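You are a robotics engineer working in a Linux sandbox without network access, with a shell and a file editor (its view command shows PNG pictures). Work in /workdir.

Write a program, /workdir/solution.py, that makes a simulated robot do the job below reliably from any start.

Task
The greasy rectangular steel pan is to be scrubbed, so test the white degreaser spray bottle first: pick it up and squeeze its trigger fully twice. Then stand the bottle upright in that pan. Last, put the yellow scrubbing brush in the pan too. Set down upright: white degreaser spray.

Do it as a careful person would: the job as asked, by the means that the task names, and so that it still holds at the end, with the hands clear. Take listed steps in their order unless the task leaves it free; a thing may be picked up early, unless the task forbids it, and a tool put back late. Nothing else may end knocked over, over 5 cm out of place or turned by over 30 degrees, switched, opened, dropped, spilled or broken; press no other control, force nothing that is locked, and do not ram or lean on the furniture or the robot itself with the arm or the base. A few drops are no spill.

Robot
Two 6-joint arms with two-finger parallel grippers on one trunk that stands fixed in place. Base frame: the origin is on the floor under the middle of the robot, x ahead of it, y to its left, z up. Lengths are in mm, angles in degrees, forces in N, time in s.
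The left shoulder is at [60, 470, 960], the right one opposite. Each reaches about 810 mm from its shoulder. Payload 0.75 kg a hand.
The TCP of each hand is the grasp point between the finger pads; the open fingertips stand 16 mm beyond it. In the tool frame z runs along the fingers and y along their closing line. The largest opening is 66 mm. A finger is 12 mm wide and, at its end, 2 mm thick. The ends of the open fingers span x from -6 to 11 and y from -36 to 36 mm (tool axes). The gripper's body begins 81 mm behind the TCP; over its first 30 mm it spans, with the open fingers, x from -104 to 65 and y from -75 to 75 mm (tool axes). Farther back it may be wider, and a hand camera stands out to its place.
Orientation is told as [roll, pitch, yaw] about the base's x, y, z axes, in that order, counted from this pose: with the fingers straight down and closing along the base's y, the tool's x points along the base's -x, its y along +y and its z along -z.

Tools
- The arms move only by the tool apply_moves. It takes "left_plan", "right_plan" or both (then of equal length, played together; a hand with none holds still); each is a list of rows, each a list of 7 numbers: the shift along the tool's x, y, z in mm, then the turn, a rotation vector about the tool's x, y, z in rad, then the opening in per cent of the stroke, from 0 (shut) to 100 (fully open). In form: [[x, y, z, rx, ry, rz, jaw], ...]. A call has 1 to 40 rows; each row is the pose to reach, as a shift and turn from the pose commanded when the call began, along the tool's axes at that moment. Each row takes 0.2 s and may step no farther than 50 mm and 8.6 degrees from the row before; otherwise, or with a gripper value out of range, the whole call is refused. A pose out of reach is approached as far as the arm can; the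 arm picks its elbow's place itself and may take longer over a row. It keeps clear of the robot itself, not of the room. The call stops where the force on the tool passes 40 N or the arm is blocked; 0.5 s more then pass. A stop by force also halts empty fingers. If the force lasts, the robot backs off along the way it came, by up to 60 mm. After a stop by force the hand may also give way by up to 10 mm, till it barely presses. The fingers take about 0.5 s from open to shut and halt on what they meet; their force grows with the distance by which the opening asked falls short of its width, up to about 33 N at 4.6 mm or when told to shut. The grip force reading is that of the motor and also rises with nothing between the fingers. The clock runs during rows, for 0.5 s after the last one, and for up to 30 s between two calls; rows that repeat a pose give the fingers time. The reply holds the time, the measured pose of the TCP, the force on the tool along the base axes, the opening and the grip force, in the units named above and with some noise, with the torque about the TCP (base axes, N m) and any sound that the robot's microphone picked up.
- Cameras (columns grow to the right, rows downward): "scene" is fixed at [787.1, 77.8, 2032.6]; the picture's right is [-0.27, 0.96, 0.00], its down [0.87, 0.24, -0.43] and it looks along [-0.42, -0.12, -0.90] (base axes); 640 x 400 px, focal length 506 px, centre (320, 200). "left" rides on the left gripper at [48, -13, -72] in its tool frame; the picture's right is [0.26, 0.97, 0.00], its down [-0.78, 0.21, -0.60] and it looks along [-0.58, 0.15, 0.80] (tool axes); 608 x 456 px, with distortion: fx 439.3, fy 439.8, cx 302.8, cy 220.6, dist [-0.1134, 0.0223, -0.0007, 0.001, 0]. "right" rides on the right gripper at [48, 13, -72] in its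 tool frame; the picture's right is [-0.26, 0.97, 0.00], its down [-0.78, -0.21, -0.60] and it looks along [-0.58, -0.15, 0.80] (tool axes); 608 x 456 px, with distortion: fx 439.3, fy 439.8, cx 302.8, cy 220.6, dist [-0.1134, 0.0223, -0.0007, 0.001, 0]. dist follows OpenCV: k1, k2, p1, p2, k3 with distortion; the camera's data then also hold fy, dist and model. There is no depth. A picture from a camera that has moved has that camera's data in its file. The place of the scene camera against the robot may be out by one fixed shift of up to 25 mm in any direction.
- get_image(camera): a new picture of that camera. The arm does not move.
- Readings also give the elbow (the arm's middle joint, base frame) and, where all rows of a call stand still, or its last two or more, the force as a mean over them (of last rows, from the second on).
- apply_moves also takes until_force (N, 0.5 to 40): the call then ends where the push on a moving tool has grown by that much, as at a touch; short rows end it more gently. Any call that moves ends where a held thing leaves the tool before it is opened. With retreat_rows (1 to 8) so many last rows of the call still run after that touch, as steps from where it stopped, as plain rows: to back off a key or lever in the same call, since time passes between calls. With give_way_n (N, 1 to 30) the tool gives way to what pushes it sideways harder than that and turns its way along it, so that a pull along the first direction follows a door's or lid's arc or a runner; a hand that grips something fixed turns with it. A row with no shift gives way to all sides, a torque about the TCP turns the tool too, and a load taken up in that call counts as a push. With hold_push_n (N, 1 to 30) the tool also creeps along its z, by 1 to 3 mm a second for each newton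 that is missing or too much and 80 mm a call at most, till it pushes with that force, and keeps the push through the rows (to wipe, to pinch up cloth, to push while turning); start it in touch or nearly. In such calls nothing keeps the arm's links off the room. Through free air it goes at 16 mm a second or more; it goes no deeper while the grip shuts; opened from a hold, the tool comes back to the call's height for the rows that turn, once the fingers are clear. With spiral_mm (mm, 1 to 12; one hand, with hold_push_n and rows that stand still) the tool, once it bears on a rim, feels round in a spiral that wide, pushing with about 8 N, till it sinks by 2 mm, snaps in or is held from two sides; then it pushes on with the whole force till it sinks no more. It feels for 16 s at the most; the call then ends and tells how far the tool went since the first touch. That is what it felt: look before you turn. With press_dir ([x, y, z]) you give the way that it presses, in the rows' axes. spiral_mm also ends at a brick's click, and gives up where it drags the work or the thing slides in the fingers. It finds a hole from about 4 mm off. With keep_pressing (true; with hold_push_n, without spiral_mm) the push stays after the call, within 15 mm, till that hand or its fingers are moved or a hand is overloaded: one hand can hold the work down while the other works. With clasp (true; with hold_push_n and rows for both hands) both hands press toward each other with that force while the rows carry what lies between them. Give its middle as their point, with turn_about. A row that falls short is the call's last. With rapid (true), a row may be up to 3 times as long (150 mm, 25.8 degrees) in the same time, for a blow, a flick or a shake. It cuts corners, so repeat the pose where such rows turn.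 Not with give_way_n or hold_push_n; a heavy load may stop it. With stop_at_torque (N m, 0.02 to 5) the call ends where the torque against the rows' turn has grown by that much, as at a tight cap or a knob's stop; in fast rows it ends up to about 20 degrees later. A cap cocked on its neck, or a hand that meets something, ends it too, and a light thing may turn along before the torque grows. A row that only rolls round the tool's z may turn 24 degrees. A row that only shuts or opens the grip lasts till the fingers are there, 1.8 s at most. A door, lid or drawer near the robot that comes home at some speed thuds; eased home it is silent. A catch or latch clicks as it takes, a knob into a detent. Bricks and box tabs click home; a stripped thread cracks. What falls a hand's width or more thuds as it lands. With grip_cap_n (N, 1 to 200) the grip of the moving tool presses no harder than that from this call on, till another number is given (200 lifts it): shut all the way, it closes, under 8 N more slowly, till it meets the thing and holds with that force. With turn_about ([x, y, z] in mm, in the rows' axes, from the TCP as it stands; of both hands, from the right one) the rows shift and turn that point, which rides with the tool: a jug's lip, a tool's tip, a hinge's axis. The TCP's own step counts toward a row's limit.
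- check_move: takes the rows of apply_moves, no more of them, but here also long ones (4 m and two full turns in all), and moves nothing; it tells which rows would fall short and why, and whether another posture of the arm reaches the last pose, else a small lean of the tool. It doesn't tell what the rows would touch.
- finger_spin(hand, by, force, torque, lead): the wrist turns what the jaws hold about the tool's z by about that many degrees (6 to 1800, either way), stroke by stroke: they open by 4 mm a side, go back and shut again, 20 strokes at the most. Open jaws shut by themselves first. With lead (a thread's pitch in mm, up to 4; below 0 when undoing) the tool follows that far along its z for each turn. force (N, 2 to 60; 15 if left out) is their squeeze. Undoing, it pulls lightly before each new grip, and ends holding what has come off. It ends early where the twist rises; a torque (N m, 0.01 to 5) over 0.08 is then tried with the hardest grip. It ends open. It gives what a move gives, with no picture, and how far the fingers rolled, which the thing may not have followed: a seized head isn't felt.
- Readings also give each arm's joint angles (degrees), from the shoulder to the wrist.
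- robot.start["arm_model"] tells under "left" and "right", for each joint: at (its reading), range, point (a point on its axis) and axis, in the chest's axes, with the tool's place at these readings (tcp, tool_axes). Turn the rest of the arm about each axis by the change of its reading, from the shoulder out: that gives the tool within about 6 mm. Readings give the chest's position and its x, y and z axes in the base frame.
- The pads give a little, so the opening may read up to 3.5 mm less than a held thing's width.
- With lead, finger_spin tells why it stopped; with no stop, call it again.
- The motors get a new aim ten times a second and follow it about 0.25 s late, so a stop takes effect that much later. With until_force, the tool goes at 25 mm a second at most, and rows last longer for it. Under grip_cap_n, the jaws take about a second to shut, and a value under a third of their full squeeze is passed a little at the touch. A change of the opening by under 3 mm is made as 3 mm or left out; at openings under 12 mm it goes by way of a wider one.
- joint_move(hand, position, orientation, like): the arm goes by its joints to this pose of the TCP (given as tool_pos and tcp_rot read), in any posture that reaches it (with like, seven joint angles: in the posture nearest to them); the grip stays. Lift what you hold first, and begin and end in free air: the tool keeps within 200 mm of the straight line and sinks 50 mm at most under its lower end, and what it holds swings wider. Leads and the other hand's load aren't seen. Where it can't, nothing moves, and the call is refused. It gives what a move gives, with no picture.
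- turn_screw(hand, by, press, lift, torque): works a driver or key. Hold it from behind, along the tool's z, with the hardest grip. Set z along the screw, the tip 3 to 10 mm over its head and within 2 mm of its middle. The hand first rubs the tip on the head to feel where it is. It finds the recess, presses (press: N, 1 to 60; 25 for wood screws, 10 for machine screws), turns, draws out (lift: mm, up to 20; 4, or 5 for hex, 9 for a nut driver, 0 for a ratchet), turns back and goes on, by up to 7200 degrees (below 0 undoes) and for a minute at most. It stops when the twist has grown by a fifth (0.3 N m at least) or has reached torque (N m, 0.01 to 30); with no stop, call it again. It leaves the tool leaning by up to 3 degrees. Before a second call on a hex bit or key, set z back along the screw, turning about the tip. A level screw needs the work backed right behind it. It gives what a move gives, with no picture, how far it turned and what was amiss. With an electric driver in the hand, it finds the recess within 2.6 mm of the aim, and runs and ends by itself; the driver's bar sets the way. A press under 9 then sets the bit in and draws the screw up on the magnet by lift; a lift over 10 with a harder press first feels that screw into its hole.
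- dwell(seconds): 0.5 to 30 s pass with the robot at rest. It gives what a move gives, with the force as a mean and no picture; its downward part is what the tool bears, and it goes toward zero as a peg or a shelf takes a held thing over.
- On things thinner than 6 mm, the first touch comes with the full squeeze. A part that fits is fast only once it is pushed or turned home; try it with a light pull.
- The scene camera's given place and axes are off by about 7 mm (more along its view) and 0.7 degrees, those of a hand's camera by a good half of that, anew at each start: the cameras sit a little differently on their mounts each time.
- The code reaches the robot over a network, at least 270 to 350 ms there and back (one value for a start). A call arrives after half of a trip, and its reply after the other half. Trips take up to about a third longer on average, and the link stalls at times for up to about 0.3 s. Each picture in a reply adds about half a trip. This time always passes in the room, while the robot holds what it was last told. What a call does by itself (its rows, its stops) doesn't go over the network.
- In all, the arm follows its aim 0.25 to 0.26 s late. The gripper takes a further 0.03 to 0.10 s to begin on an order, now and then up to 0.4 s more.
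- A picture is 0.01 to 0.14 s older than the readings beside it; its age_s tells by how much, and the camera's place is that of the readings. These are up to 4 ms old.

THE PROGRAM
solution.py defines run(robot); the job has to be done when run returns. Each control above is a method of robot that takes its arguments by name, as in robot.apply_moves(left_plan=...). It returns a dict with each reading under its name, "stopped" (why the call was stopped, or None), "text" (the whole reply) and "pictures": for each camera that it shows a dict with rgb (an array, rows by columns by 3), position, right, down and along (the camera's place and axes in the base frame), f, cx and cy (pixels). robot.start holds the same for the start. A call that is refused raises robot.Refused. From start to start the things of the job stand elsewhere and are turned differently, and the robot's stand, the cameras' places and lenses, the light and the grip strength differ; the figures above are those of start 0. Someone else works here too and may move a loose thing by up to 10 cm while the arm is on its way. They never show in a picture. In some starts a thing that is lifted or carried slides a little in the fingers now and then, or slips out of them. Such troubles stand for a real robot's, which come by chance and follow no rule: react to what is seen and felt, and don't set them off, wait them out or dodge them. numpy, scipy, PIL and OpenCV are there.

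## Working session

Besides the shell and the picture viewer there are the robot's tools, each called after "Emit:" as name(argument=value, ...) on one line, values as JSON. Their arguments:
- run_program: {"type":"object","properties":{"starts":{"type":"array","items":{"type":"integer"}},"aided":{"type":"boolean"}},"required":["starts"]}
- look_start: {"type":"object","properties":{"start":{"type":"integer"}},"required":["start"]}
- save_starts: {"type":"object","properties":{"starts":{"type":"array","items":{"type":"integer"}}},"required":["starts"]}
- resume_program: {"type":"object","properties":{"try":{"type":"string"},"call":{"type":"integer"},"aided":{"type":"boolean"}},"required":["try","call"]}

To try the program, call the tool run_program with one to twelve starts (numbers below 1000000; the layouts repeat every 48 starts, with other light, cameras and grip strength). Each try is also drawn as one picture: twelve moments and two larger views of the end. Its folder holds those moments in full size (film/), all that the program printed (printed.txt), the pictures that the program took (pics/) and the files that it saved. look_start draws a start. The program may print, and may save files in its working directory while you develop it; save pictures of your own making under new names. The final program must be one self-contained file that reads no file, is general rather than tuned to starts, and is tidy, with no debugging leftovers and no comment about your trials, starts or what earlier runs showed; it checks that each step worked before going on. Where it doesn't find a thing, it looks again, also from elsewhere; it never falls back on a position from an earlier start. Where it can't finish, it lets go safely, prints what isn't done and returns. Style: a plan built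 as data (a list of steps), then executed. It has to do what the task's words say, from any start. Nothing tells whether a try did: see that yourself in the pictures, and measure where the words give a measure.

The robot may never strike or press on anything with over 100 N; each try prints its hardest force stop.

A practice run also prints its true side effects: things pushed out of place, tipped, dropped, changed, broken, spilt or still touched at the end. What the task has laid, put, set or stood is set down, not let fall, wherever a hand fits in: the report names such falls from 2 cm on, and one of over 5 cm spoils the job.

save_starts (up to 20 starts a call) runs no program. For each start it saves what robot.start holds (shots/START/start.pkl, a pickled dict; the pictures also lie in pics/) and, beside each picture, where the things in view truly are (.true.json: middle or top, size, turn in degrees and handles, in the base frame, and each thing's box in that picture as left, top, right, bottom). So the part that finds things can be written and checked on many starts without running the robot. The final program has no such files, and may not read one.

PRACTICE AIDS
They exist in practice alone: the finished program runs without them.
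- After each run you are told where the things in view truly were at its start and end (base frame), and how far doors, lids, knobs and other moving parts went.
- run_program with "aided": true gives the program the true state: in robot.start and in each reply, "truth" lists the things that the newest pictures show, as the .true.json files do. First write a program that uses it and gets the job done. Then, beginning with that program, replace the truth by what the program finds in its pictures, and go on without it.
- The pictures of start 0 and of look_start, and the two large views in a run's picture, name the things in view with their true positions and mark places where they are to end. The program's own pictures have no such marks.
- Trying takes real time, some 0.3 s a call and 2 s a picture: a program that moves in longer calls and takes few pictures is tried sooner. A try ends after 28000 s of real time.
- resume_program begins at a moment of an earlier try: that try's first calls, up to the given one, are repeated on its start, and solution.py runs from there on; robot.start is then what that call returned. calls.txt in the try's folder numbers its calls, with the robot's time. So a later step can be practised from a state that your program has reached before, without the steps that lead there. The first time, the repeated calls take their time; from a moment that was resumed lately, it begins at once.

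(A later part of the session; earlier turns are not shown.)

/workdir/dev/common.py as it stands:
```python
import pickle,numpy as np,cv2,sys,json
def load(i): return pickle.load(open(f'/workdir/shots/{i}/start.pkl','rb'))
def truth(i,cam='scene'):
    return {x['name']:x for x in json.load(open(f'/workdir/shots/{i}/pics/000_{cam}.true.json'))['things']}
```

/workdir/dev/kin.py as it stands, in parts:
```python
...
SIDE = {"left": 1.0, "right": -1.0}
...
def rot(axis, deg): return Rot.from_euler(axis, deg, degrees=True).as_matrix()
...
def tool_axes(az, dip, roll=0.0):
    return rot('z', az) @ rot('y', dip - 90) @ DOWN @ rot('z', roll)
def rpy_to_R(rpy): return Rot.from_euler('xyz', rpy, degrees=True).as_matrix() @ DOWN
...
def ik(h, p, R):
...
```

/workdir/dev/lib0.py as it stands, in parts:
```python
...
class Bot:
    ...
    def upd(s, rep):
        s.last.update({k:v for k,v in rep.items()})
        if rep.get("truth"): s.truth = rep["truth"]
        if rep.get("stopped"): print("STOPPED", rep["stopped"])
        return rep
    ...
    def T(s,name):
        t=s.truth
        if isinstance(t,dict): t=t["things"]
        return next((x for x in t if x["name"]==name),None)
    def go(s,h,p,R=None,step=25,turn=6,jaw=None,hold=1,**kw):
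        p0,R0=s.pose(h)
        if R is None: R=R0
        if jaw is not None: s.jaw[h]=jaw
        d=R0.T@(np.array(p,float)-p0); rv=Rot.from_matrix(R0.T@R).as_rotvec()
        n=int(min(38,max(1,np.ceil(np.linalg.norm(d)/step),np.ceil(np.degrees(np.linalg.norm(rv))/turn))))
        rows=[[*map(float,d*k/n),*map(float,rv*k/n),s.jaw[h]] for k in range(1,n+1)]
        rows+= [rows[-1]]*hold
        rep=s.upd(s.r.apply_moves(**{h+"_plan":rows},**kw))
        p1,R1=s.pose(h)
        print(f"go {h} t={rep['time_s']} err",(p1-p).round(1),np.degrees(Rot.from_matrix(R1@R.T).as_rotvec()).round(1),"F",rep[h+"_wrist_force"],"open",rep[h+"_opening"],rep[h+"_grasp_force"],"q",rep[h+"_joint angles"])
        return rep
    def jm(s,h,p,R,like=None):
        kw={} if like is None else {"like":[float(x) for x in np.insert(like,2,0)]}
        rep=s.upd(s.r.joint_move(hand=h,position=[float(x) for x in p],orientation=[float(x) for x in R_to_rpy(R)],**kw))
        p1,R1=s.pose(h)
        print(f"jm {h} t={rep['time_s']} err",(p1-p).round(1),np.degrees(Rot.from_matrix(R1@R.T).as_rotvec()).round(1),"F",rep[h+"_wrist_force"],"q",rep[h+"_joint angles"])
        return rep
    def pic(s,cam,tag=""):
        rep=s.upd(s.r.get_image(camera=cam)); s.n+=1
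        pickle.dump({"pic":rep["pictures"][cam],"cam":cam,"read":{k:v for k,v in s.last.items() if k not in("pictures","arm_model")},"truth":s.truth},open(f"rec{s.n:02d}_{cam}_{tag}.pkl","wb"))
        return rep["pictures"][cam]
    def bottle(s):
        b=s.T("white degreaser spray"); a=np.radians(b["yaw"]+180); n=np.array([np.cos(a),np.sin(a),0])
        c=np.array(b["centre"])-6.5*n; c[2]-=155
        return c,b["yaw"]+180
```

Emit:
run_program(starts=[24], aided=true)

```text
start 24: the program ran to its end; ended at 33 s after 22 calls; force stops 0; side effects: none; picture: runs/005_start24/film.png
truly, at the start (base frame, mm): white degreaser spray middle [526.0, -249.0, 1010.0], turned 90.0 degrees; degreaser trigger middle [526.0, -282.0, 1120.0], turned to -0.0 degrees (shut 0.0, open 22.0); gastro pan top [395.0, 160.0, 859.0], turned -10.0 degrees; scrubbing brush middle [350.0, -152.0, 897.0], turned 133.0 degrees; steam pan middle [395.0, 160.0, 905.0], turned -10.0 degrees; baked-on ramekin middle [526.0, -650.0, 878.0], turned -90.0 degrees; sponge middle [700.0, 505.0, 871.0]
truly, at the end (base frame, mm): white degreaser spray middle [526.0, -249.0, 1010.0], turned 90.0 degrees; degreaser trigger middle [526.0, -282.0, 1120.0], turned to -0.0 degrees (shut 0.0, open 22.0); gastro pan top [395.0, 160.0, 859.0], turned -10.0 degrees; scrubbing brush middle [350.0, -152.0, 897.0], turned 133.0 degrees; steam pan middle [395.0, 160.0, 905.0], turned -10.0 degrees; carrot end middle [631.0, -125.0, 863.0], turned -10.0 degrees; carrot end middle [671.0, -140.0, 863.0], turned -90.0 degrees; carrot end middle [696.0, -180.0, 863.0], turned -50.0 degrees; steel scourer middle [686.0, -450.0, 872.0], turned -90.0 degrees; utensil drawer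 middle [469.0, -355.0, 704.0], slid to 0.0 (shut 0.0, open 400.0); sponge middle [700.0, 505.0, 871.0]; scouring pad middle [646.0, -590.0, 860.0], turned -90.0 degrees; dish soap pump middle [881.0, -250.0, 1074.0], slid to -0.0 (shut 0.0, open 20.0); baked-on ramekin middle [526.0, -650.0, 878.0], turned -90.0 degrees; sanitiser pump middle [881.0, -410.0, 1074.0], slid to -0.0 (shut 0.0, open 20.0); stock pot lid middle [756.0, 40.0, 1069.0], turned 0.0 degrees
truly, parts that move: degreaser trigger turns from 0 (shut) to 22 (open) degrees: -0 at the start, -0 to -0 on the way, -0 at the end; utensil drawer slides from 0 (shut) to 400 (open) mm: 0 at the start, 0 to 0 on the way, 0 at the end; dish soap pump slides from 0 (shut) to 20 (open) mm: -0 at the start, -0 to -0 on the way, -0 at the end; sanitiser pump slides from 0 (shut) to 20 (open) mm: -0 at the start, -0 to -0 on the way, -0 at the end
 [-2.   1.5 -0.5] [-0.1  0.1 -0.1] F [-9.6, -8.6, -4.9] open 66.0 0.1 q [48.5, 0.0, 0.0, 89.1, -48.0, 66.0, 68.8]
[array([ 68.92590393,  -6.71926858, 114.08877906, -56.00397779,
        70.9697687 ,  97.78754458]), array([ 68.92590393,  -6.71926858, 114.08877906, 123.99602221,
       -70.9697687 , -82.21245542])]
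go right t=14.1 err [ 5.   4.3 -4.8] [-0.6  0.1  0. ] F [7.2, 12.3, 1.2] open 66.0 0.0 q [68.4, -5.1, 0.0, 113.3, -56.3, 70.4, 97.7]
[array([ -1.12154107, -30.45250923, 134.65503025,  50.3156529 ,
        43.03881928, -69.09251914]), array([  -1.12154107,  -30.45250923,  134.65503025, -129.6843471 ,
        -43.03881928,  110.90748086])]
go right t=17.7 err [-4.6 -1.   2.6] [ 1.1 -0.2  0.1] F [-9.4, 3.8, -6.9] open 66.0 0.0 q [-2.1, -31.4, 0.0, 135.1, 51.6, 44.3, -69.9]
[array([ 13.70282973, -14.50185512, 106.42343298,  31.49594921,
        42.62847925, -40.82839946]), array([  13.70282973,  -14.50185512,  106.42343298, -148.50405079,
        -42.62847925,  139.17160054])]
go right t=20.6 err [-0.9 -5.3  1. ] [ 0.1 -0.  -0.2] F [-11.0, -4.2, -9.8] open 66.0 0.1 q [12.8, -14.9, 0.0, 106.6, 32.2, 43.1, -41.7]
[array([ -1.07878775,   3.98779461,  85.95725836,  51.44773724,
        75.02518695, -78.29912681]), array([  -1.07878775,    3.98779461,   85.95725836, -128.55226276,
        -75.02518695,  101.70087319])]
go right t=23.5 err [ 1.8  1.9 -1.2] [-0.1 -0.1 -0.2] F [-16.1, 2.0, -7.8] open 66.0 0.0 q [-0.7, 4.3, 0.0, 85.8, 51.2, 74.5, -78.2]
[array([ -14.41322662,    3.79398937,  106.07118893,   72.73963417,
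         78.33087619, -107.1022402 ]), array([ -14.41322662,    3.79398937,  106.07118893, -107.26036583,
        -78.33087619,   72.8977598 ])]
go right t=25.9 err [2.6 0.1 1.9] [-0.1 -0.3  0.2] F [6.5, 0.8, 4.4] open 66.0 0.0 q [-14.3, 4.3, 0.0, 105.1, 72.6, 78.5, -106.9]
[array([  19.12728699,  -19.41379804,  148.17869054,  162.94563603,
         40.02849121, -166.78086657]), array([ 19.12728699, -19.41379804, 148.17869054, -17.05436397,
       -40.02849121,  13.21913343])]
go right t=29.2 err [ 2.6  0.2 -3.4] [0.  0.5 0.2] F [15.0, 2.1, -3.8] open 66.0 0.0 q [18.8, -18.4, 0.0, 147.8, 162.3, 40.3, -166.2]
[array([  22.0402776 ,   -6.16313964,  135.37857263,  167.52935039,
         39.88707966, -170.36887594]), array([ 22.0402776 ,  -6.16313964, 135.37857263, -12.47064961,
       -39.88707966,   9.63112406])]
go right t=31.4 err [-4.6 -1.5  2.9] [0.3 0.2 0. ] F [-11.1, -6.9, -0.7] open 66.0 0.1 q [22.1, -7.3, 0.0, 135.9, 167.5, 39.2, -170.0]
```

```bash
cd /workdir/runs/005_start24; ls . pics; head -c 3500 printed.txt | tail -c 1500; cat calls.txt | head -5; python3 - <<'E'
import pickle,glob,cv2,numpy as np
fs=sorted(glob.glob('**/rec*right*.pkl',recursive=True))
ims=[pickle.load(open(f,'rb'))['pic']['rgb'][:,:,::-1] for f in fs]
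sel=[0,1,2,3,5,6,7,8,9]
ims=[ims[i] for i in sel]
cv2.imwrite('/workdir/dev/h.png',np.vstack([np.hstack(ims[r*3:r*3+3]) for r in range(3)]))
E
```

```text
.:
calls.txt
film
film.png
pics
printed.txt
rec01_right_a.pkl
rec02_right_b.pkl
rec03_right_c.pkl
rec04_right_d.pkl
rec05_right_e.pkl
rec06_right_f.pkl
rec07_right_g.pkl
rec08_right_h.pkl
rec09_right_i.pkl
rec10_right_j.pkl
rec11_scene_.pkl
solution.py

pics:
000_left.json
000_left.png
000_right.json
000_right.png
000_scene.json
000_scene.png
004_right.json
004_right.png
006_right.json
006_right.png
009_right.json
009_right.png
011_right.json
011_right.png
014_right.json
014_right.png
016_right.json
016_right.png
019_right.json
019_right.png
021_right.json
021_right.png
024_right.json
024_right.png
026_right.json
026_right.png
027_scene.json
027_scene.png
8, 0.33, -0.19]
right_opening: 66.0
right_grasp_force: 0.0
right_joint angles: [38.9, -21.9, 0.0, 118.0, -32.9, 37.6, 42.0]
right_elbow: [16.1, -506.1, 1261.0]
right joints allow a turn about the tool's z of: [130.0, -210.0]
chest position: [-0.0, -0.0, 960.1]
chest axes: [[1.0, 0.0, 0.0], [0.0, 1.0, 0.0], [0.0, 0.0, 1.0]]
dict_keys([])
[array([ 56.96198067,  -5.29770603,  98.90207045, -51.67335369,
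        69.52765046,  78.62067672]), array([  56.96198067,   -5.29770603,   98.90207045,  128.32664631,
        -69.52765046, -101.37932328])]
go right t=8.7 err [-3.   0.7 -8.4] [-0.6  0.7  0.5] F [-6.5, -12.6, -7.8] open 66.0 0.1 q [57.2, -5.2, 0.0, 100.1, -51.4, 69.0, 78.6]
[array([ 48.11827166,  -0.14318543,  89.14158048, -48.07079608,
        65.71794103,  68.65574049]), array([  48.11827166,   -0.14318543,   89.14158048,  131.92920392,
        -65.71794103, -111.34425951])]
go right t=11.0 err [-2.   1.5 -0.5] [-0.1  0.1 -0.1] F [-9.6, -8.6, -4.9] open 66.0 0.1 q [48.5, 0.0, 0.0, 89.1, -48.0, 66.0, 68.8]
[array([ 68.92590393,  -6.71926858, 114.08877906, -56.00397779,
        70.9697687 ,  97.78754458]), array([ 68.92590393,  -6.71926858, 114.08877906, 123.99602221,
       -70.9697687 , -82.21245542])]
go right t=14.1 err [ 5.   4.3 -4.8] [-0.6  0.1  0. ] F [7.2, 12.3, 1.2] open 66.0 0.0 q [68.4, -5.1, 0.0, 113.3, -56.3, 70.4, 97.7]
[array([ -1.12154107, -30.45250923, 134.65503025,  50.3156529 ,
        43.03881928, -69.09251914]), array([  -1.12154107,  -30.45250923,  134.651 2.7 s apply_moves
2 6.0 s apply_moves
3 6.4 s get_image
4 8.7 s apply_moves
5 9.1 s get_image
```

View /workdir/dev/h.png

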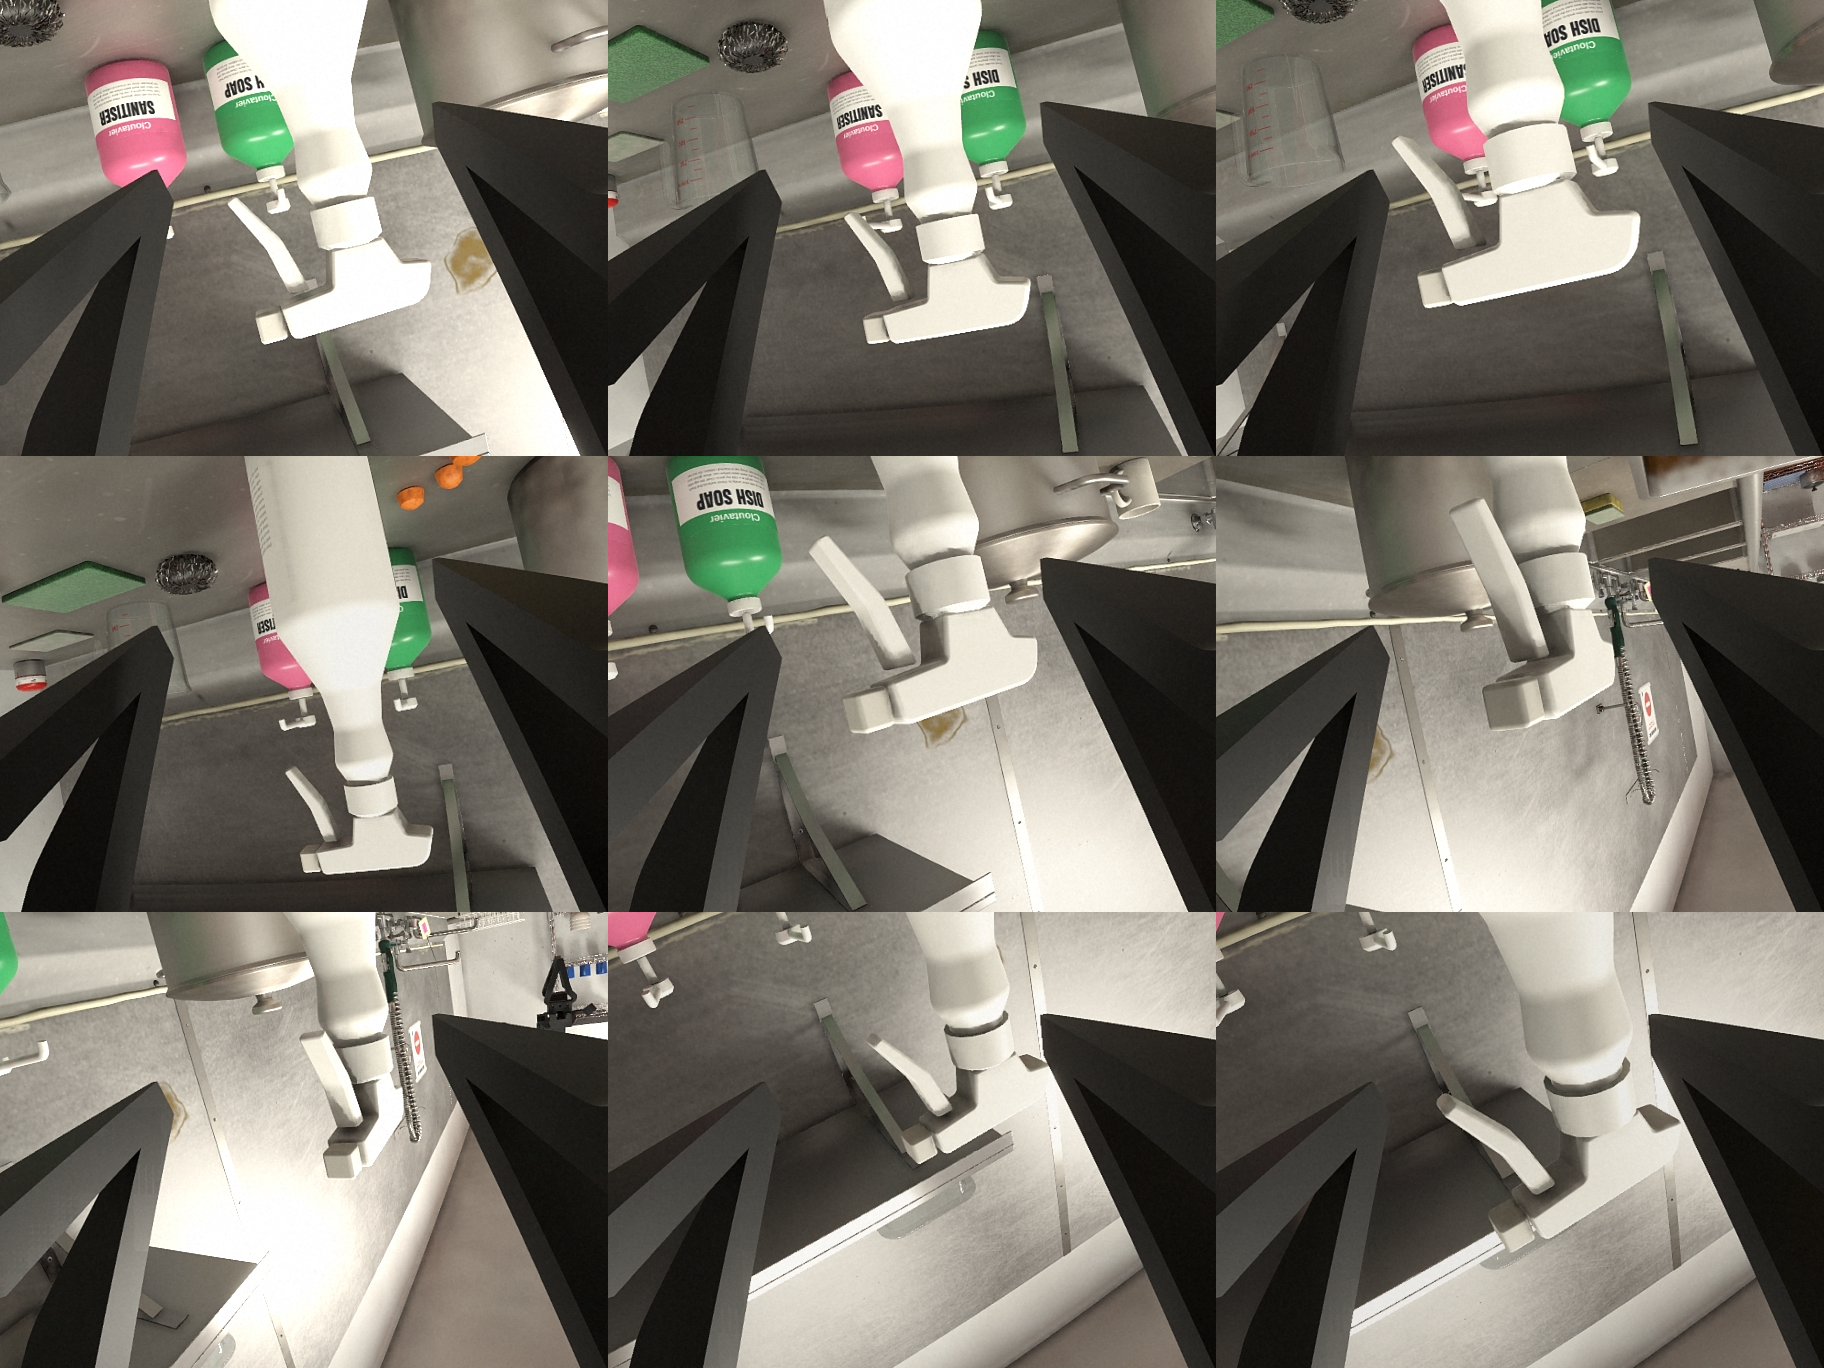

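```bash
cd /workdir/dev; cat >> common.py <<'E'
def proj(c,P):
    P=np.asarray(P,float)-c['position']
    A=np.stack([c['right'],c['down'],c['along']],1)
    Q=P@A; x=Q[...,0]/Q[...,2]; y=Q[...,1]/Q[...,2]
    if 'dist' in c:
        k1,k2,p1,p2,k3=c['dist']; r=x*x+y*y; g=1+k1*r+k2*r*r
        x,y=x*g+2*p1*x*y+p2*(r+2*x*x),y*g+p1*(r+2*y*y)+2*p2*x*y
    return np.stack([c['f']*x+c['cx'],c.get('fy',c['f'])*y+c['cy']],-1)
E
cat > rect.py <<'E'
from common import *
import glob
fs=sorted(glob.glob('/workdir/runs/005_start24/rec*right*.pkl'))
c0=np.array([526,-242.5,855.]); n=np.array([0,-1.,0])
ims=[]
S=4
for k in [1,2,3]:
    c=pickle.load(open(fs[k],'rb'))['pic']
    u,z=np.meshgrid(np.arange(-70,80,1/S),np.arange(340,100,-1/S))
    P=c0+u[...,None]*n+z[...,None]*[0,0,1]
    px=proj(c,P).astype(np.float32)
    im=cv2.remap(c['rgb'][:,:,::-1].copy(),px[...,0],px[...,1],cv2.INTER_CUBIC)
    for uu in range(-70,80,10): 
        cv2.line(im,((uu+70)*S,0),((uu+70)*S,2000),(255,120,0) if uu else (0,0,255),1); cv2.putText(im,str(uu),((uu+70)*S,12),0,0.4,(0,255,255))
    for zz in range(100,340,10): 
        cv2.line(im,(0,(340-zz)*S),(2000,(340-zz)*S),(255,120,0),1); cv2.putText(im,str(zz),(0,(340-zz)*S),0,0.4,(0,255,255))
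    ims.append(im)
cv2.imwrite('h.png',np.hstack(ims))
E
python3 rect.py
```

```text
(no output)
```

View /workdir/dev/h.png

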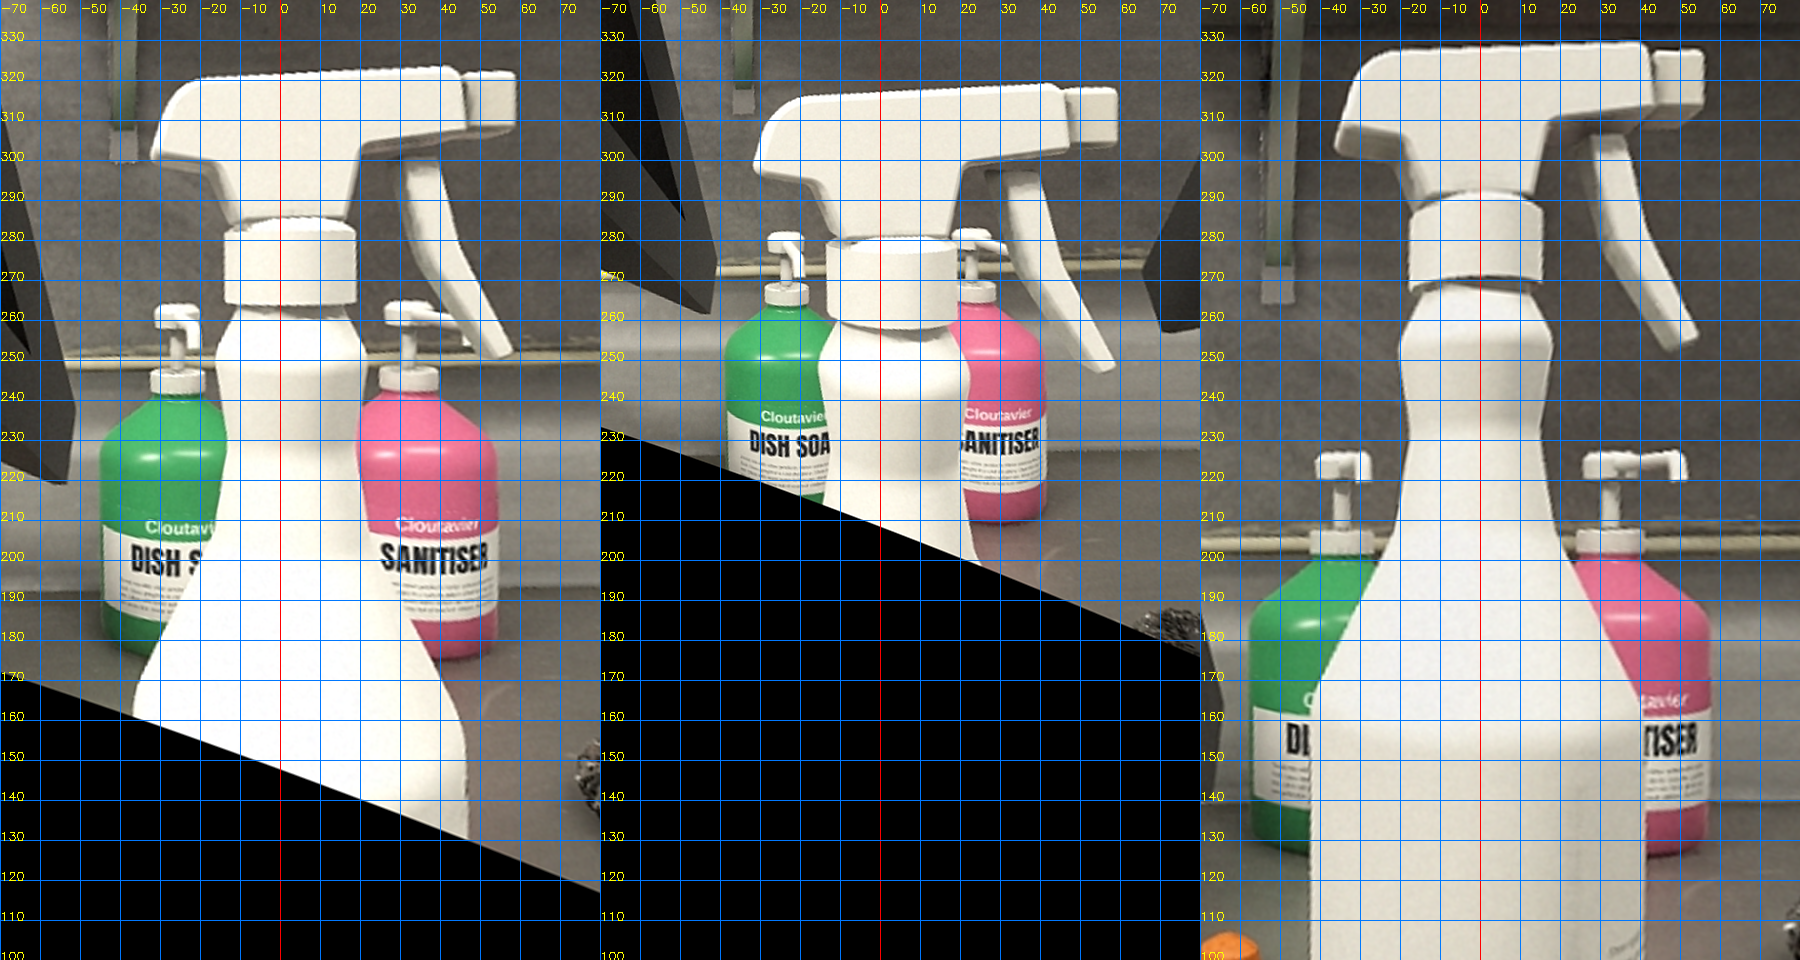

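```bash
cd /workdir/dev; sed -i 's/,"F",rep\[h+"_wrist_force"\],"open"/,"F",rep[h+"_wrist_force"],"o"/; s/,"q",rep\[h+"_joint angles"\])$/)/' lib0.py; cat > ex2.py <<'E'
def run(robot):
    B=Bot(robot)
    c,yaw=B.bottle()
    br=np.array(B.T("scrubbing brush")["centre"]); pan=np.array(B.T("steam pan")["centre"])
    def lookat(h,t,az,dip,dist,tag):
        R=tool_axes(az,dip); al=R@[-.58,-.15*(-SIDE[h]),.8]
        p=t-dist*al-R@[48,13*-SIDE[h],-72]
        if not ik(h,p,R): print("no ik",tag); return
        B.go(h,p,R); B.pic(h,tag)
    lookat("left",pan,-40,100,420,"pan")
    lookat("left",pan,-40,80,400,"pan")
    lookat("left",pan,0,110,380,"pan")
    B.go("left",[330,400,1200],tool_axes(0,90))
    h="right"
    B.go(h,[260,-400,1150],tool_axes(30,90))
    lookat(h,br,55,115,250,"br")
    lookat(h,br,55,85,230,"br")
    lookat(h,br,55,55,230,"br")
    lookat(h,br,90,85,230,"br")
    B.go(h,[300,-400,1150],tool_axes(30,60))
    B.go(h,[380,-250,1150],tool_axes(90,0))
    B.go("left",[330,200,1200],tool_axes(-50,50))
    B.go("left",[200,-40,1180],tool_axes(-55,45)); B.pic("left","grip")
    B.go(h,[380,-200,1150],tool_axes(60,0)); B.pic("left","grip")
    B.go(h,[380,-200,1150],tool_axes(60,0,90)); B.pic("left","grip")
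    B.go(h,[380,-200,1150],tool_axes(60,0,0),jaw=0); B.pic("left","grip")
    B.go("left",[330,200,1200],tool_axes(-50,30))
    a=-15; R=tool_axes(a,10); g=c+[0,0,214]
    B.go(h,[380,-260,1130],tool_axes(20,10),jaw=100)
    B.go(h,g-80*R[:,2],R); B.go(h,g-80*R[:,2],R); B.pic(h,"pre")
    B.go(h,g-30*R[:,2],R,step=10); B.go(h,g+4*R[:,2],R,step=10); B.go(h,g+4*R[:,2],R); B.pic(h,"in")
    B.upd(robot.apply_moves(right_plan=[[0,0,0,0,0,0,0]]*3)); B.jaw[h]=0; print(B.last["text"])
    B.pic(h,"shut"); print(B.T("white degreaser spray"))
    B.go(h,g+[0,0,35],R,step=6); B.pic(h,"lift"); print(B.T("white degreaser spray"))
    R=tool_axes(85,10)
    B.go(h,[470,-130,g[2]+35],R,step=15,turn=4); B.go(h,[470,-130,g[2]+35],R); B.pic(h,"carried"); print(B.T("white degreaser spray"),B.T("degreaser trigger"))
    t=B.T("degreaser trigger"); b=B.T("white degreaser spray")
    c,yaw=B.bottle(); n=rot('z',yaw)@[1,0,0]
    g=np.array(t["pivot"])-31*n+[0,0,-28]+13*n
    h="left"; R=tool_axes(yaw-90,10)
    B.go(h,g-120*R[:,2],R); B.go(h,g-70*R[:,2],R);B.go(h,g-70*R[:,2],R); B.pic(h,"sqpre")
    B.go(h,g-40*R[:,2],R,step=8);B.go(h,g-40*R[:,2],R); B.pic(h,"sqpre2"); B.pic("scene")
E
cat kin.py lib0.py ex2.py > ../solution.py
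```

```text
(no output)
```

Emit:
run_program(starts=[24], aided=true)

```text
start 24: the program ran to its end; ended at 80 s after 47 calls; force stops 0; side effects: degreaser is still touched; picture: runs/006_start24/film.png
truly, at the start (base frame, mm): white degreaser spray middle [526.0, -249.0, 1010.0], turned 90.0 degrees; degreaser trigger middle [526.0, -282.0, 1120.0], turned to -0.0 degrees (shut 0.0, open 22.0); gastro pan top [395.0, 160.0, 859.0], turned -10.0 degrees; scrubbing brush middle [350.0, -152.0, 897.0], turned 133.0 degrees; steam pan middle [395.0, 160.0, 905.0], turned -10.0 degrees; baked-on ramekin middle [526.0, -650.0, 878.0], turned -90.0 degrees; sponge middle [700.0, 505.0, 871.0]
truly, at the end (base frame, mm): white degreaser spray middle [545.0, -229.0, 1016.0], turned 90.0 degrees; degreaser trigger middle [559.0, -249.0, 1128.0], turned to -0.0 degrees (shut 0.0, open 22.0); gastro pan top [395.0, 160.0, 859.0], turned -10.0 degrees; scrubbing brush middle [350.0, -152.0, 897.0], turned 133.0 degrees; steam pan middle [395.0, 160.0, 905.0], turned -10.0 degrees; carrot end middle [631.0, -125.0, 863.0], turned -10.0 degrees; stock pot lid middle [756.0, 40.0, 1069.0], turned 0.0 degrees; carrot end middle [671.0, -140.0, 863.0], turned -90.0 degrees; carrot end middle [696.0, -180.0, 863.0], turned -50.0 degrees; stock pot middle [756.0, 40.0, 951.0], turned 0.0 degrees; dish soap pump middle [881.0, -250.0, 1074.0], slid to -0.0 (shut 0.0, open 20.0); steel scourer middle [686.0, -450.0, 872.0], turned -90.0 degrees
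truly, parts that move: degreaser trigger turns from 0 (shut) to 22 (open) degrees: -0 at the start, -0 to -0 on the way, -0 at the end; utensil drawer slides from 0 (shut) to 400 (open) mm: 0 at the start, 0 to 0 on the way, 0 at the end; dish soap pump slides from 0 (shut) to 20 (open) mm: -0 at the start, -0 to -0 on the way, -0 at the end
 right t=59.2 err [-116.5   -2.9   65.3] [-0.  -4.6 51.8] F [7.7, -3.0, -1.5] o 66.0 0.1
go right t=60.3 err [-148.1    4.9   71.2] [-0.5 -4.6 51.6] F [6.4, -15.1, -2.2] o 66.0 0.0
go right t=61.3 err [-145.     1.    71.5] [ 0.4 -4.5 50.8] F [-3.9, -3.3, -0.4] o 66.0 0.0
time_s: 63.8
left_tool_pos: [332.1, 194.6, 1194.2]
left_tcp_rot: [-0.7, -59.5, -49.2]
left_wrist_force: [4.8, -3.7, 3.6]
left_mean force: [5.04, -3.97, 3.23]
left_torque: [0.17, 0.17, -0.04]
left_opening: 66.0
left_grasp_force: 0.0
left_joint angles: [41.6, -26.6, 0.0, 108.8, 11.5, 39.1, -12.9]
left_elbow: [-1.1, 523.8, 1254.8]
right_tool_pos: [384.6, -242.5, 1140.6]
right_tcp_rot: [-13.4, -84.4, 49.2]
right_wrist_force: [4.3, -15.3, 3.5]
right_mean force: [3.22, -13.85, 3.22]
right_torque: [-1.7, -0.63, 0.54]
right_opening: 0.0
right_grasp_force: 26.1
right_joint angles: [34.2, -27.8, 0.0, 136.0, 172.9, 12.7, -174.5]
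right_elbow: [-11.9, -519.0, 1253.0]
right joints allow a turn about the tool's z of: [350.0, 0.0]
chest position: [-0.0, -0.0, 960.1]
chest axes: [[1.0, 0.0, 0.0], [0.0, 1.0, 0.0], [0.0, 0.0, 1.0]]
{'name': 'white degreaser spray', 'centre': [526.0, -249.0, 1010.0], 'size': [97.0, 84.0, 310.0], 'yaw': 90.0, 'tilt': 0, 'foot_top_z': [855.0, 1165.0]}
go right t=65.4 err [-139.6   -0.7   36.3] [ 0.7 -4.7 50.6] F [-6.0, -3.1, 1.0] o 0.0 26.4
{'name': 'white degreaser spray', 'centre': [526.0, -249.0, 1010.0], 'size': [97.0, 84.0, 310.0], 'yaw': 90.0, 'tilt': 0, 'foot_top_z': [855.0, 1165.0]}
go right t=69.6 err [ 1.4 -0.1 -0.3] [ 0.1  0.4 -0.5] F [-17.3, -4.7, -3.0] o 0.0 26.0
go right t=71.0 err [ 1.   0.  -0.4] [ 0.1  0.4 -0.1] F [-16.1, -4.8, -2.7] o 0.0 25.7
{'name': 'white degreaser spray', 'centre': [545.0, -230.0, 1016.0], 'size': [97.0, 84.0, 310.0], 'yaw': 90.0, 'tilt': 10, 'foot_top_z': [852.0, 1179.0]} {'name': 'degreaser trigger', 'centre': [558.0, -250.0, 1128.0], 'handles': [[557.0, -258.0, 1116.0]], 'moves': 'turns', 'axis': [0.99, -0.01, -0.12], 'pivot': [561.0, -237.0, 1154.0], 'now': -0.0, 'shut_open': [0.0, 22.0]}
go left t=74.2 err [-208.7  249.2   32.7] [14.1 -6.1 77.1] F [-19.4, 11.2, -10.6] o 66.0 0.0
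go left t=75.2 err [-158.9  247.8   41.5] [13.7 -5.9 76.6] F [-13.5, 6.6, -5.6] o 66.0 0.1
go left t=76.4 err [-158.9  247.8   41.6] [13.7 -5.9 76.5] F [-12.2, 5.7, -3.7] o 66.0 0.2
go left t=78.0 err [-129.   247.7   44.3] [13.9 -5.8 76.4] F [5.3, -3.3, 3.0] o 66.0 0.1
go left t=79.2 err [-128.9  247.7   43.8] [14.  -5.8 76.3] F [5.1, -2.6, 3.5] o 66.0 0.1
```

```bash
cd /workdir/dev; cat > sheet.py <<'E'
import pickle,glob,cv2,numpy as np,sys
d=sys.argv[1]; sel=[int(x) for x in sys.argv[2].split(',')]; cols=int(sys.argv[3]) if len(sys.argv)>3 else 3
sc=float(sys.argv[4]) if len(sys.argv)>4 else 1
ims=[]
for k in sel:
    f=[g for g in glob.glob(f'/workdir/runs/{d}*/rec*.pkl') if int(g.split('/rec')[-1].split('_')[0])==k][0]
    im=pickle.load(open(f,'rb'))['pic']['rgb'][:,:,::-1]
    im=cv2.resize(im,(608,456)) if im.shape[1]!=608 else im[::-1,::-1].copy()
    cv2.putText(im,f.split('/')[-1][3:-4],(5,20),0,0.7,(0,255,0),2); ims.append(im)
while len(ims)%cols: ims.append(ims[0]*0)
o=np.vstack([np.hstack(ims[r:r+cols]) for r in range(0,len(ims),cols)])
cv2.imwrite('/workdir/dev/h.png',cv2.resize(o,None,fx=sc,fy=sc,interpolation=cv2.INTER_AREA))
E
ls ../runs/006*/ | tr '\n' ' '; python3 sheet.py 006 1,2,4,5,6,7,8,9,10
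```

```text
calls.txt film film.png pics printed.txt rec01_left_pan.pkl rec02_right_br.pkl rec03_right_br.pkl rec04_right_br.pkl rec05_right_br.pkl rec06_left_grip.pkl rec07_left_grip.pkl rec08_left_grip.pkl rec09_left_grip.pkl rec10_right_pre.pkl rec11_right_in.pkl rec12_right_shut.pkl rec13_right_lift.pkl rec14_right_carried.pkl rec15_left_sqpre.pkl rec16_left_sqpre2.pkl rec17_scene_.pkl solution.py 
```

View /workdir/dev/h.png

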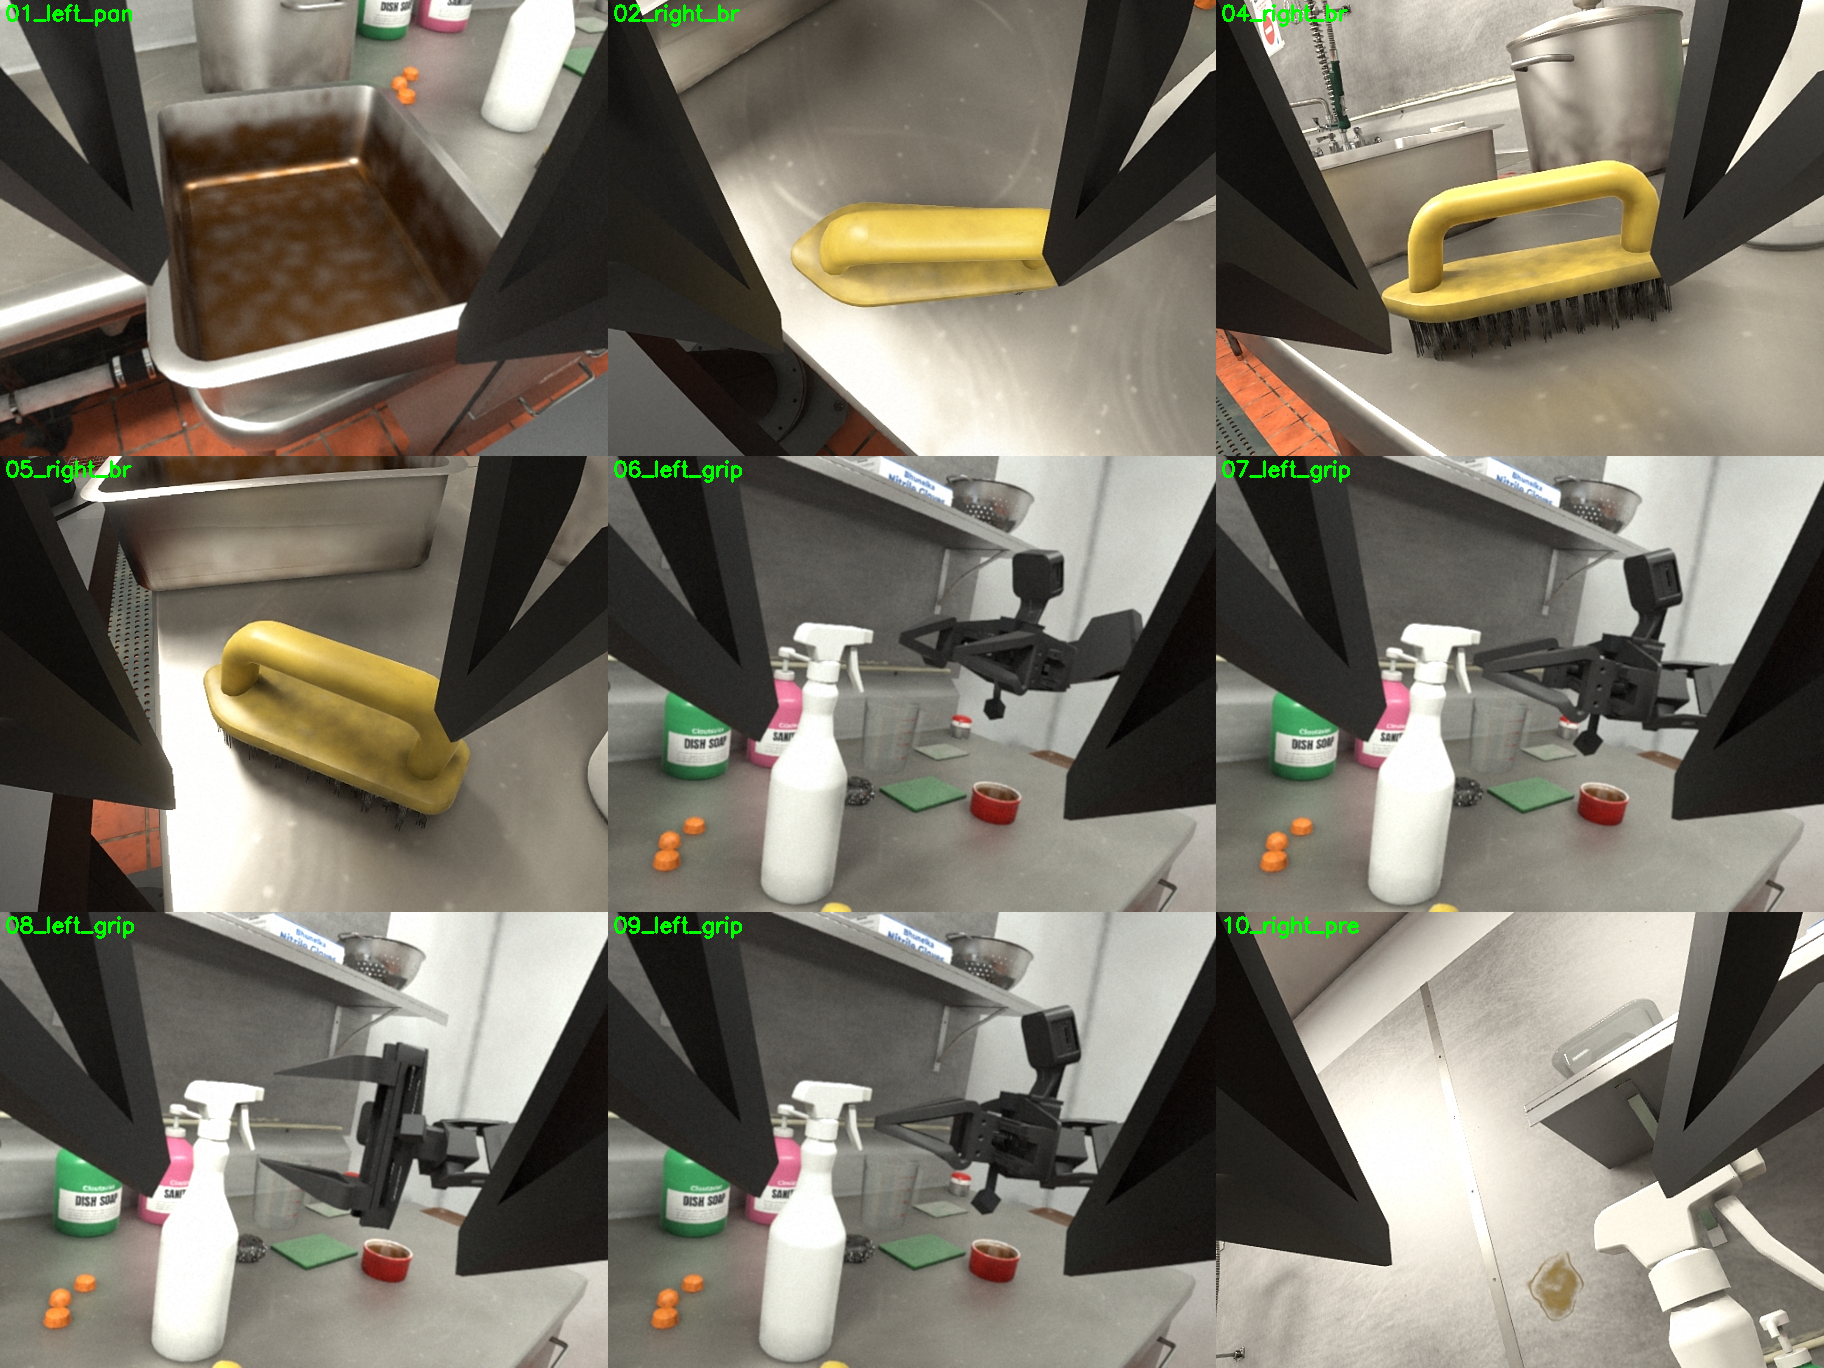

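```bash
cd /workdir/dev; cat > rect.py <<'E'
from common import *
from kin import *
import glob
def rec(d,k): return pickle.load(open(glob.glob(f'/workdir/runs/{d}*/rec{k:02d}*.pkl')[0],'rb'))
def rect(c,o,eu,ev,ur,vr,S=3,g=20):
    u,z=np.meshgrid(np.arange(ur[0],ur[1],1/S),np.arange(vr[1],vr[0],-1/S))
    P=np.array(o)+u[...,None]*eu+z[...,None]*ev
    px=proj(c,P).astype(np.float32)
    im=cv2.remap(c['rgb'][:,:,::-1].copy(),px[...,0],px[...,1],cv2.INTER_CUBIC)
    for uu in range(ur[0],ur[1],g): 
        x=int((uu-ur[0])*S); cv2.line(im,(x,0),(x,2000),(255,120,0) if uu else (0,0,255),1); cv2.putText(im,str(uu),(x,12),0,0.4,(0,0,255))
    for zz in range(vr[0],vr[1],g): 
        y=int((vr[1]-zz)*S); cv2.line(im,(0,y),(2000,y),(255,120,0) if zz else (0,0,255),1); cv2.putText(im,str(zz),(0,y),0,0.4,(0,0,255))
    return im
if __name__=='__main__':
    r=rec('006',9); p=r['read']['right_tool_pos']; R=rpy_to_R(r['read']['right_tcp_rot'])
    a=rect(r['pic'],p,-R[:,2],-R[:,0],(-40,220),(-100,140),2.5)
    r=rec('006',8); p=r['read']['right_tool_pos']; R=rpy_to_R(r['read']['right_tcp_rot'])
    b=rect(r['pic'],p,-R[:,2],R[:,1],(-40,220),(-120,120),2.5)
    e=rot('z',133)@[1,0,0]; f=rot('z',133)@[0,1,0]
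    c=rect(rec('006',4)['pic'],[350,-152,855],e,np.array([0,0,1]),(-110,100),(-10,110),2.5,10)
    d=rect(rec('006',2)['pic'],[350,-152,855+38],e,f,(-110,100),(-60,60),2.5,10)
    cv2.imwrite('h.png',np.hstack([a,b,np.vstack([c,d])]))
E
python3 rect.py
```

```text
(no output)
```

View /workdir/dev/h.png

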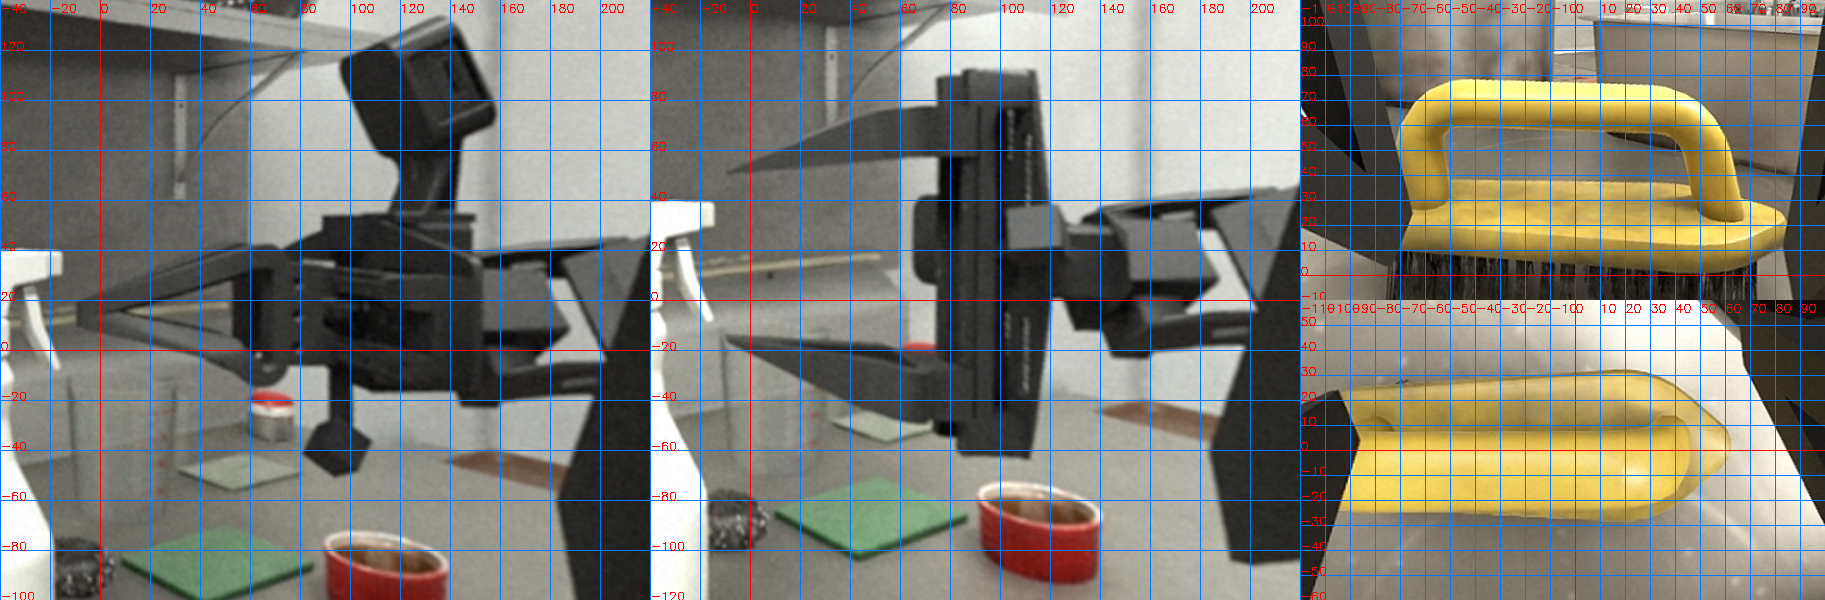

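```bash
cd /workdir/dev; cat >> lib0.py <<'E'
    def q(s,h): return np.delete(s.last[h+"_joint angles"],2)
    def jq(s,h,p,R):
        qs=ik(h,np.array(p,float),R); q=min(qs,key=lambda q:abs(q[3])+abs(q[5])); print("q",q.round())
        return s.jm(h,p,R,q)
    def jaws(s,h,v,n=3,**kw):
        s.jaw[h]=v; r=s.upd(s.r.apply_moves(**{h+"_plan":[[0,0,0,0,0,0,v]]*n},**kw)); print("jaw",h,v,"t",r["time_s"],r[h+"_opening"],r[h+"_grasp_force"],r[h+"_wrist_force"],[l for l in r["text"].split("\n") if not l.startswith(("left","right","chest","time"))]); return r
E
cat > ex3.py <<'E'
def run(robot):
    B=Bot(robot)
    c,yaw=B.bottle(); h="right"
    a=-10; R=tool_axes(a,12); g=c+[0,0,214]
    B.jq(h,[300,-450,1180],tool_axes(0,40))
    B.jq(h,g-110*R[:,2],R); B.go(h,g-90*R[:,2],R); B.pic(h,"pre")
    for d in (60,40,20,0,-4): B.go(h,g-d*R[:,2],R,step=10)
    B.pic(h,"in")
    B.jaws(h,0); B.pic(h,"shut"); print(B.T("white degreaser spray"))
    B.go(h,g+[0,0,50],R,step=6); B.pic(h,"lift"); print(B.T("white degreaser spray"))
    R=tool_axes(75,12)
    B.go(h,[480,-110,g[2]+50],R,step=15,turn=4); B.go(h,[480,-110,g[2]+50],R); B.pic(h,"carried"); print(B.T("white degreaser spray"),B.T("degreaser trigger"),B.q(h))
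    t=B.T("degreaser trigger"); ax=np.array(t["axis"]); 
    n=np.cross([0,0,1],ax)*-1; yaw=np.degrees(np.arctan2(n[1],n[0])); print(yaw)
    g=np.array(t["pivot"])-31*n+[0,0,-28]+13*n
    h="left"; R=tool_axes(yaw-90,15)
    B.jq(h,[330,200,1200],tool_axes(-50,30))
    B.jq(h,g-120*R[:,2],R); B.go(h,g-90*R[:,2],R); B.pic(h,"sqpre")
    for d in (70,55,40): B.go(h,g-d*R[:,2],R,step=8)
    B.pic(h,"sqpre2")
    for d in (30,20,10,0): B.go(h,g-d*R[:,2],R,step=8)
    B.pic(h,"sqin"); print(B.T("white degreaser spray"),B.T("degreaser trigger"))
    for v in (85,78,70,60,0,100,0,100):
        B.jaws(h,v); B.pic(h,f"j{v}"); print(B.T("degreaser trigger")["now"],B.T("white degreaser spray")["centre"],B.T("white degreaser spray")["tilt"])
    B.pic("right"); B.pic("scene")
E
cat kin.py lib0.py ex3.py > ../solution.py
```

```text
(no output)
```

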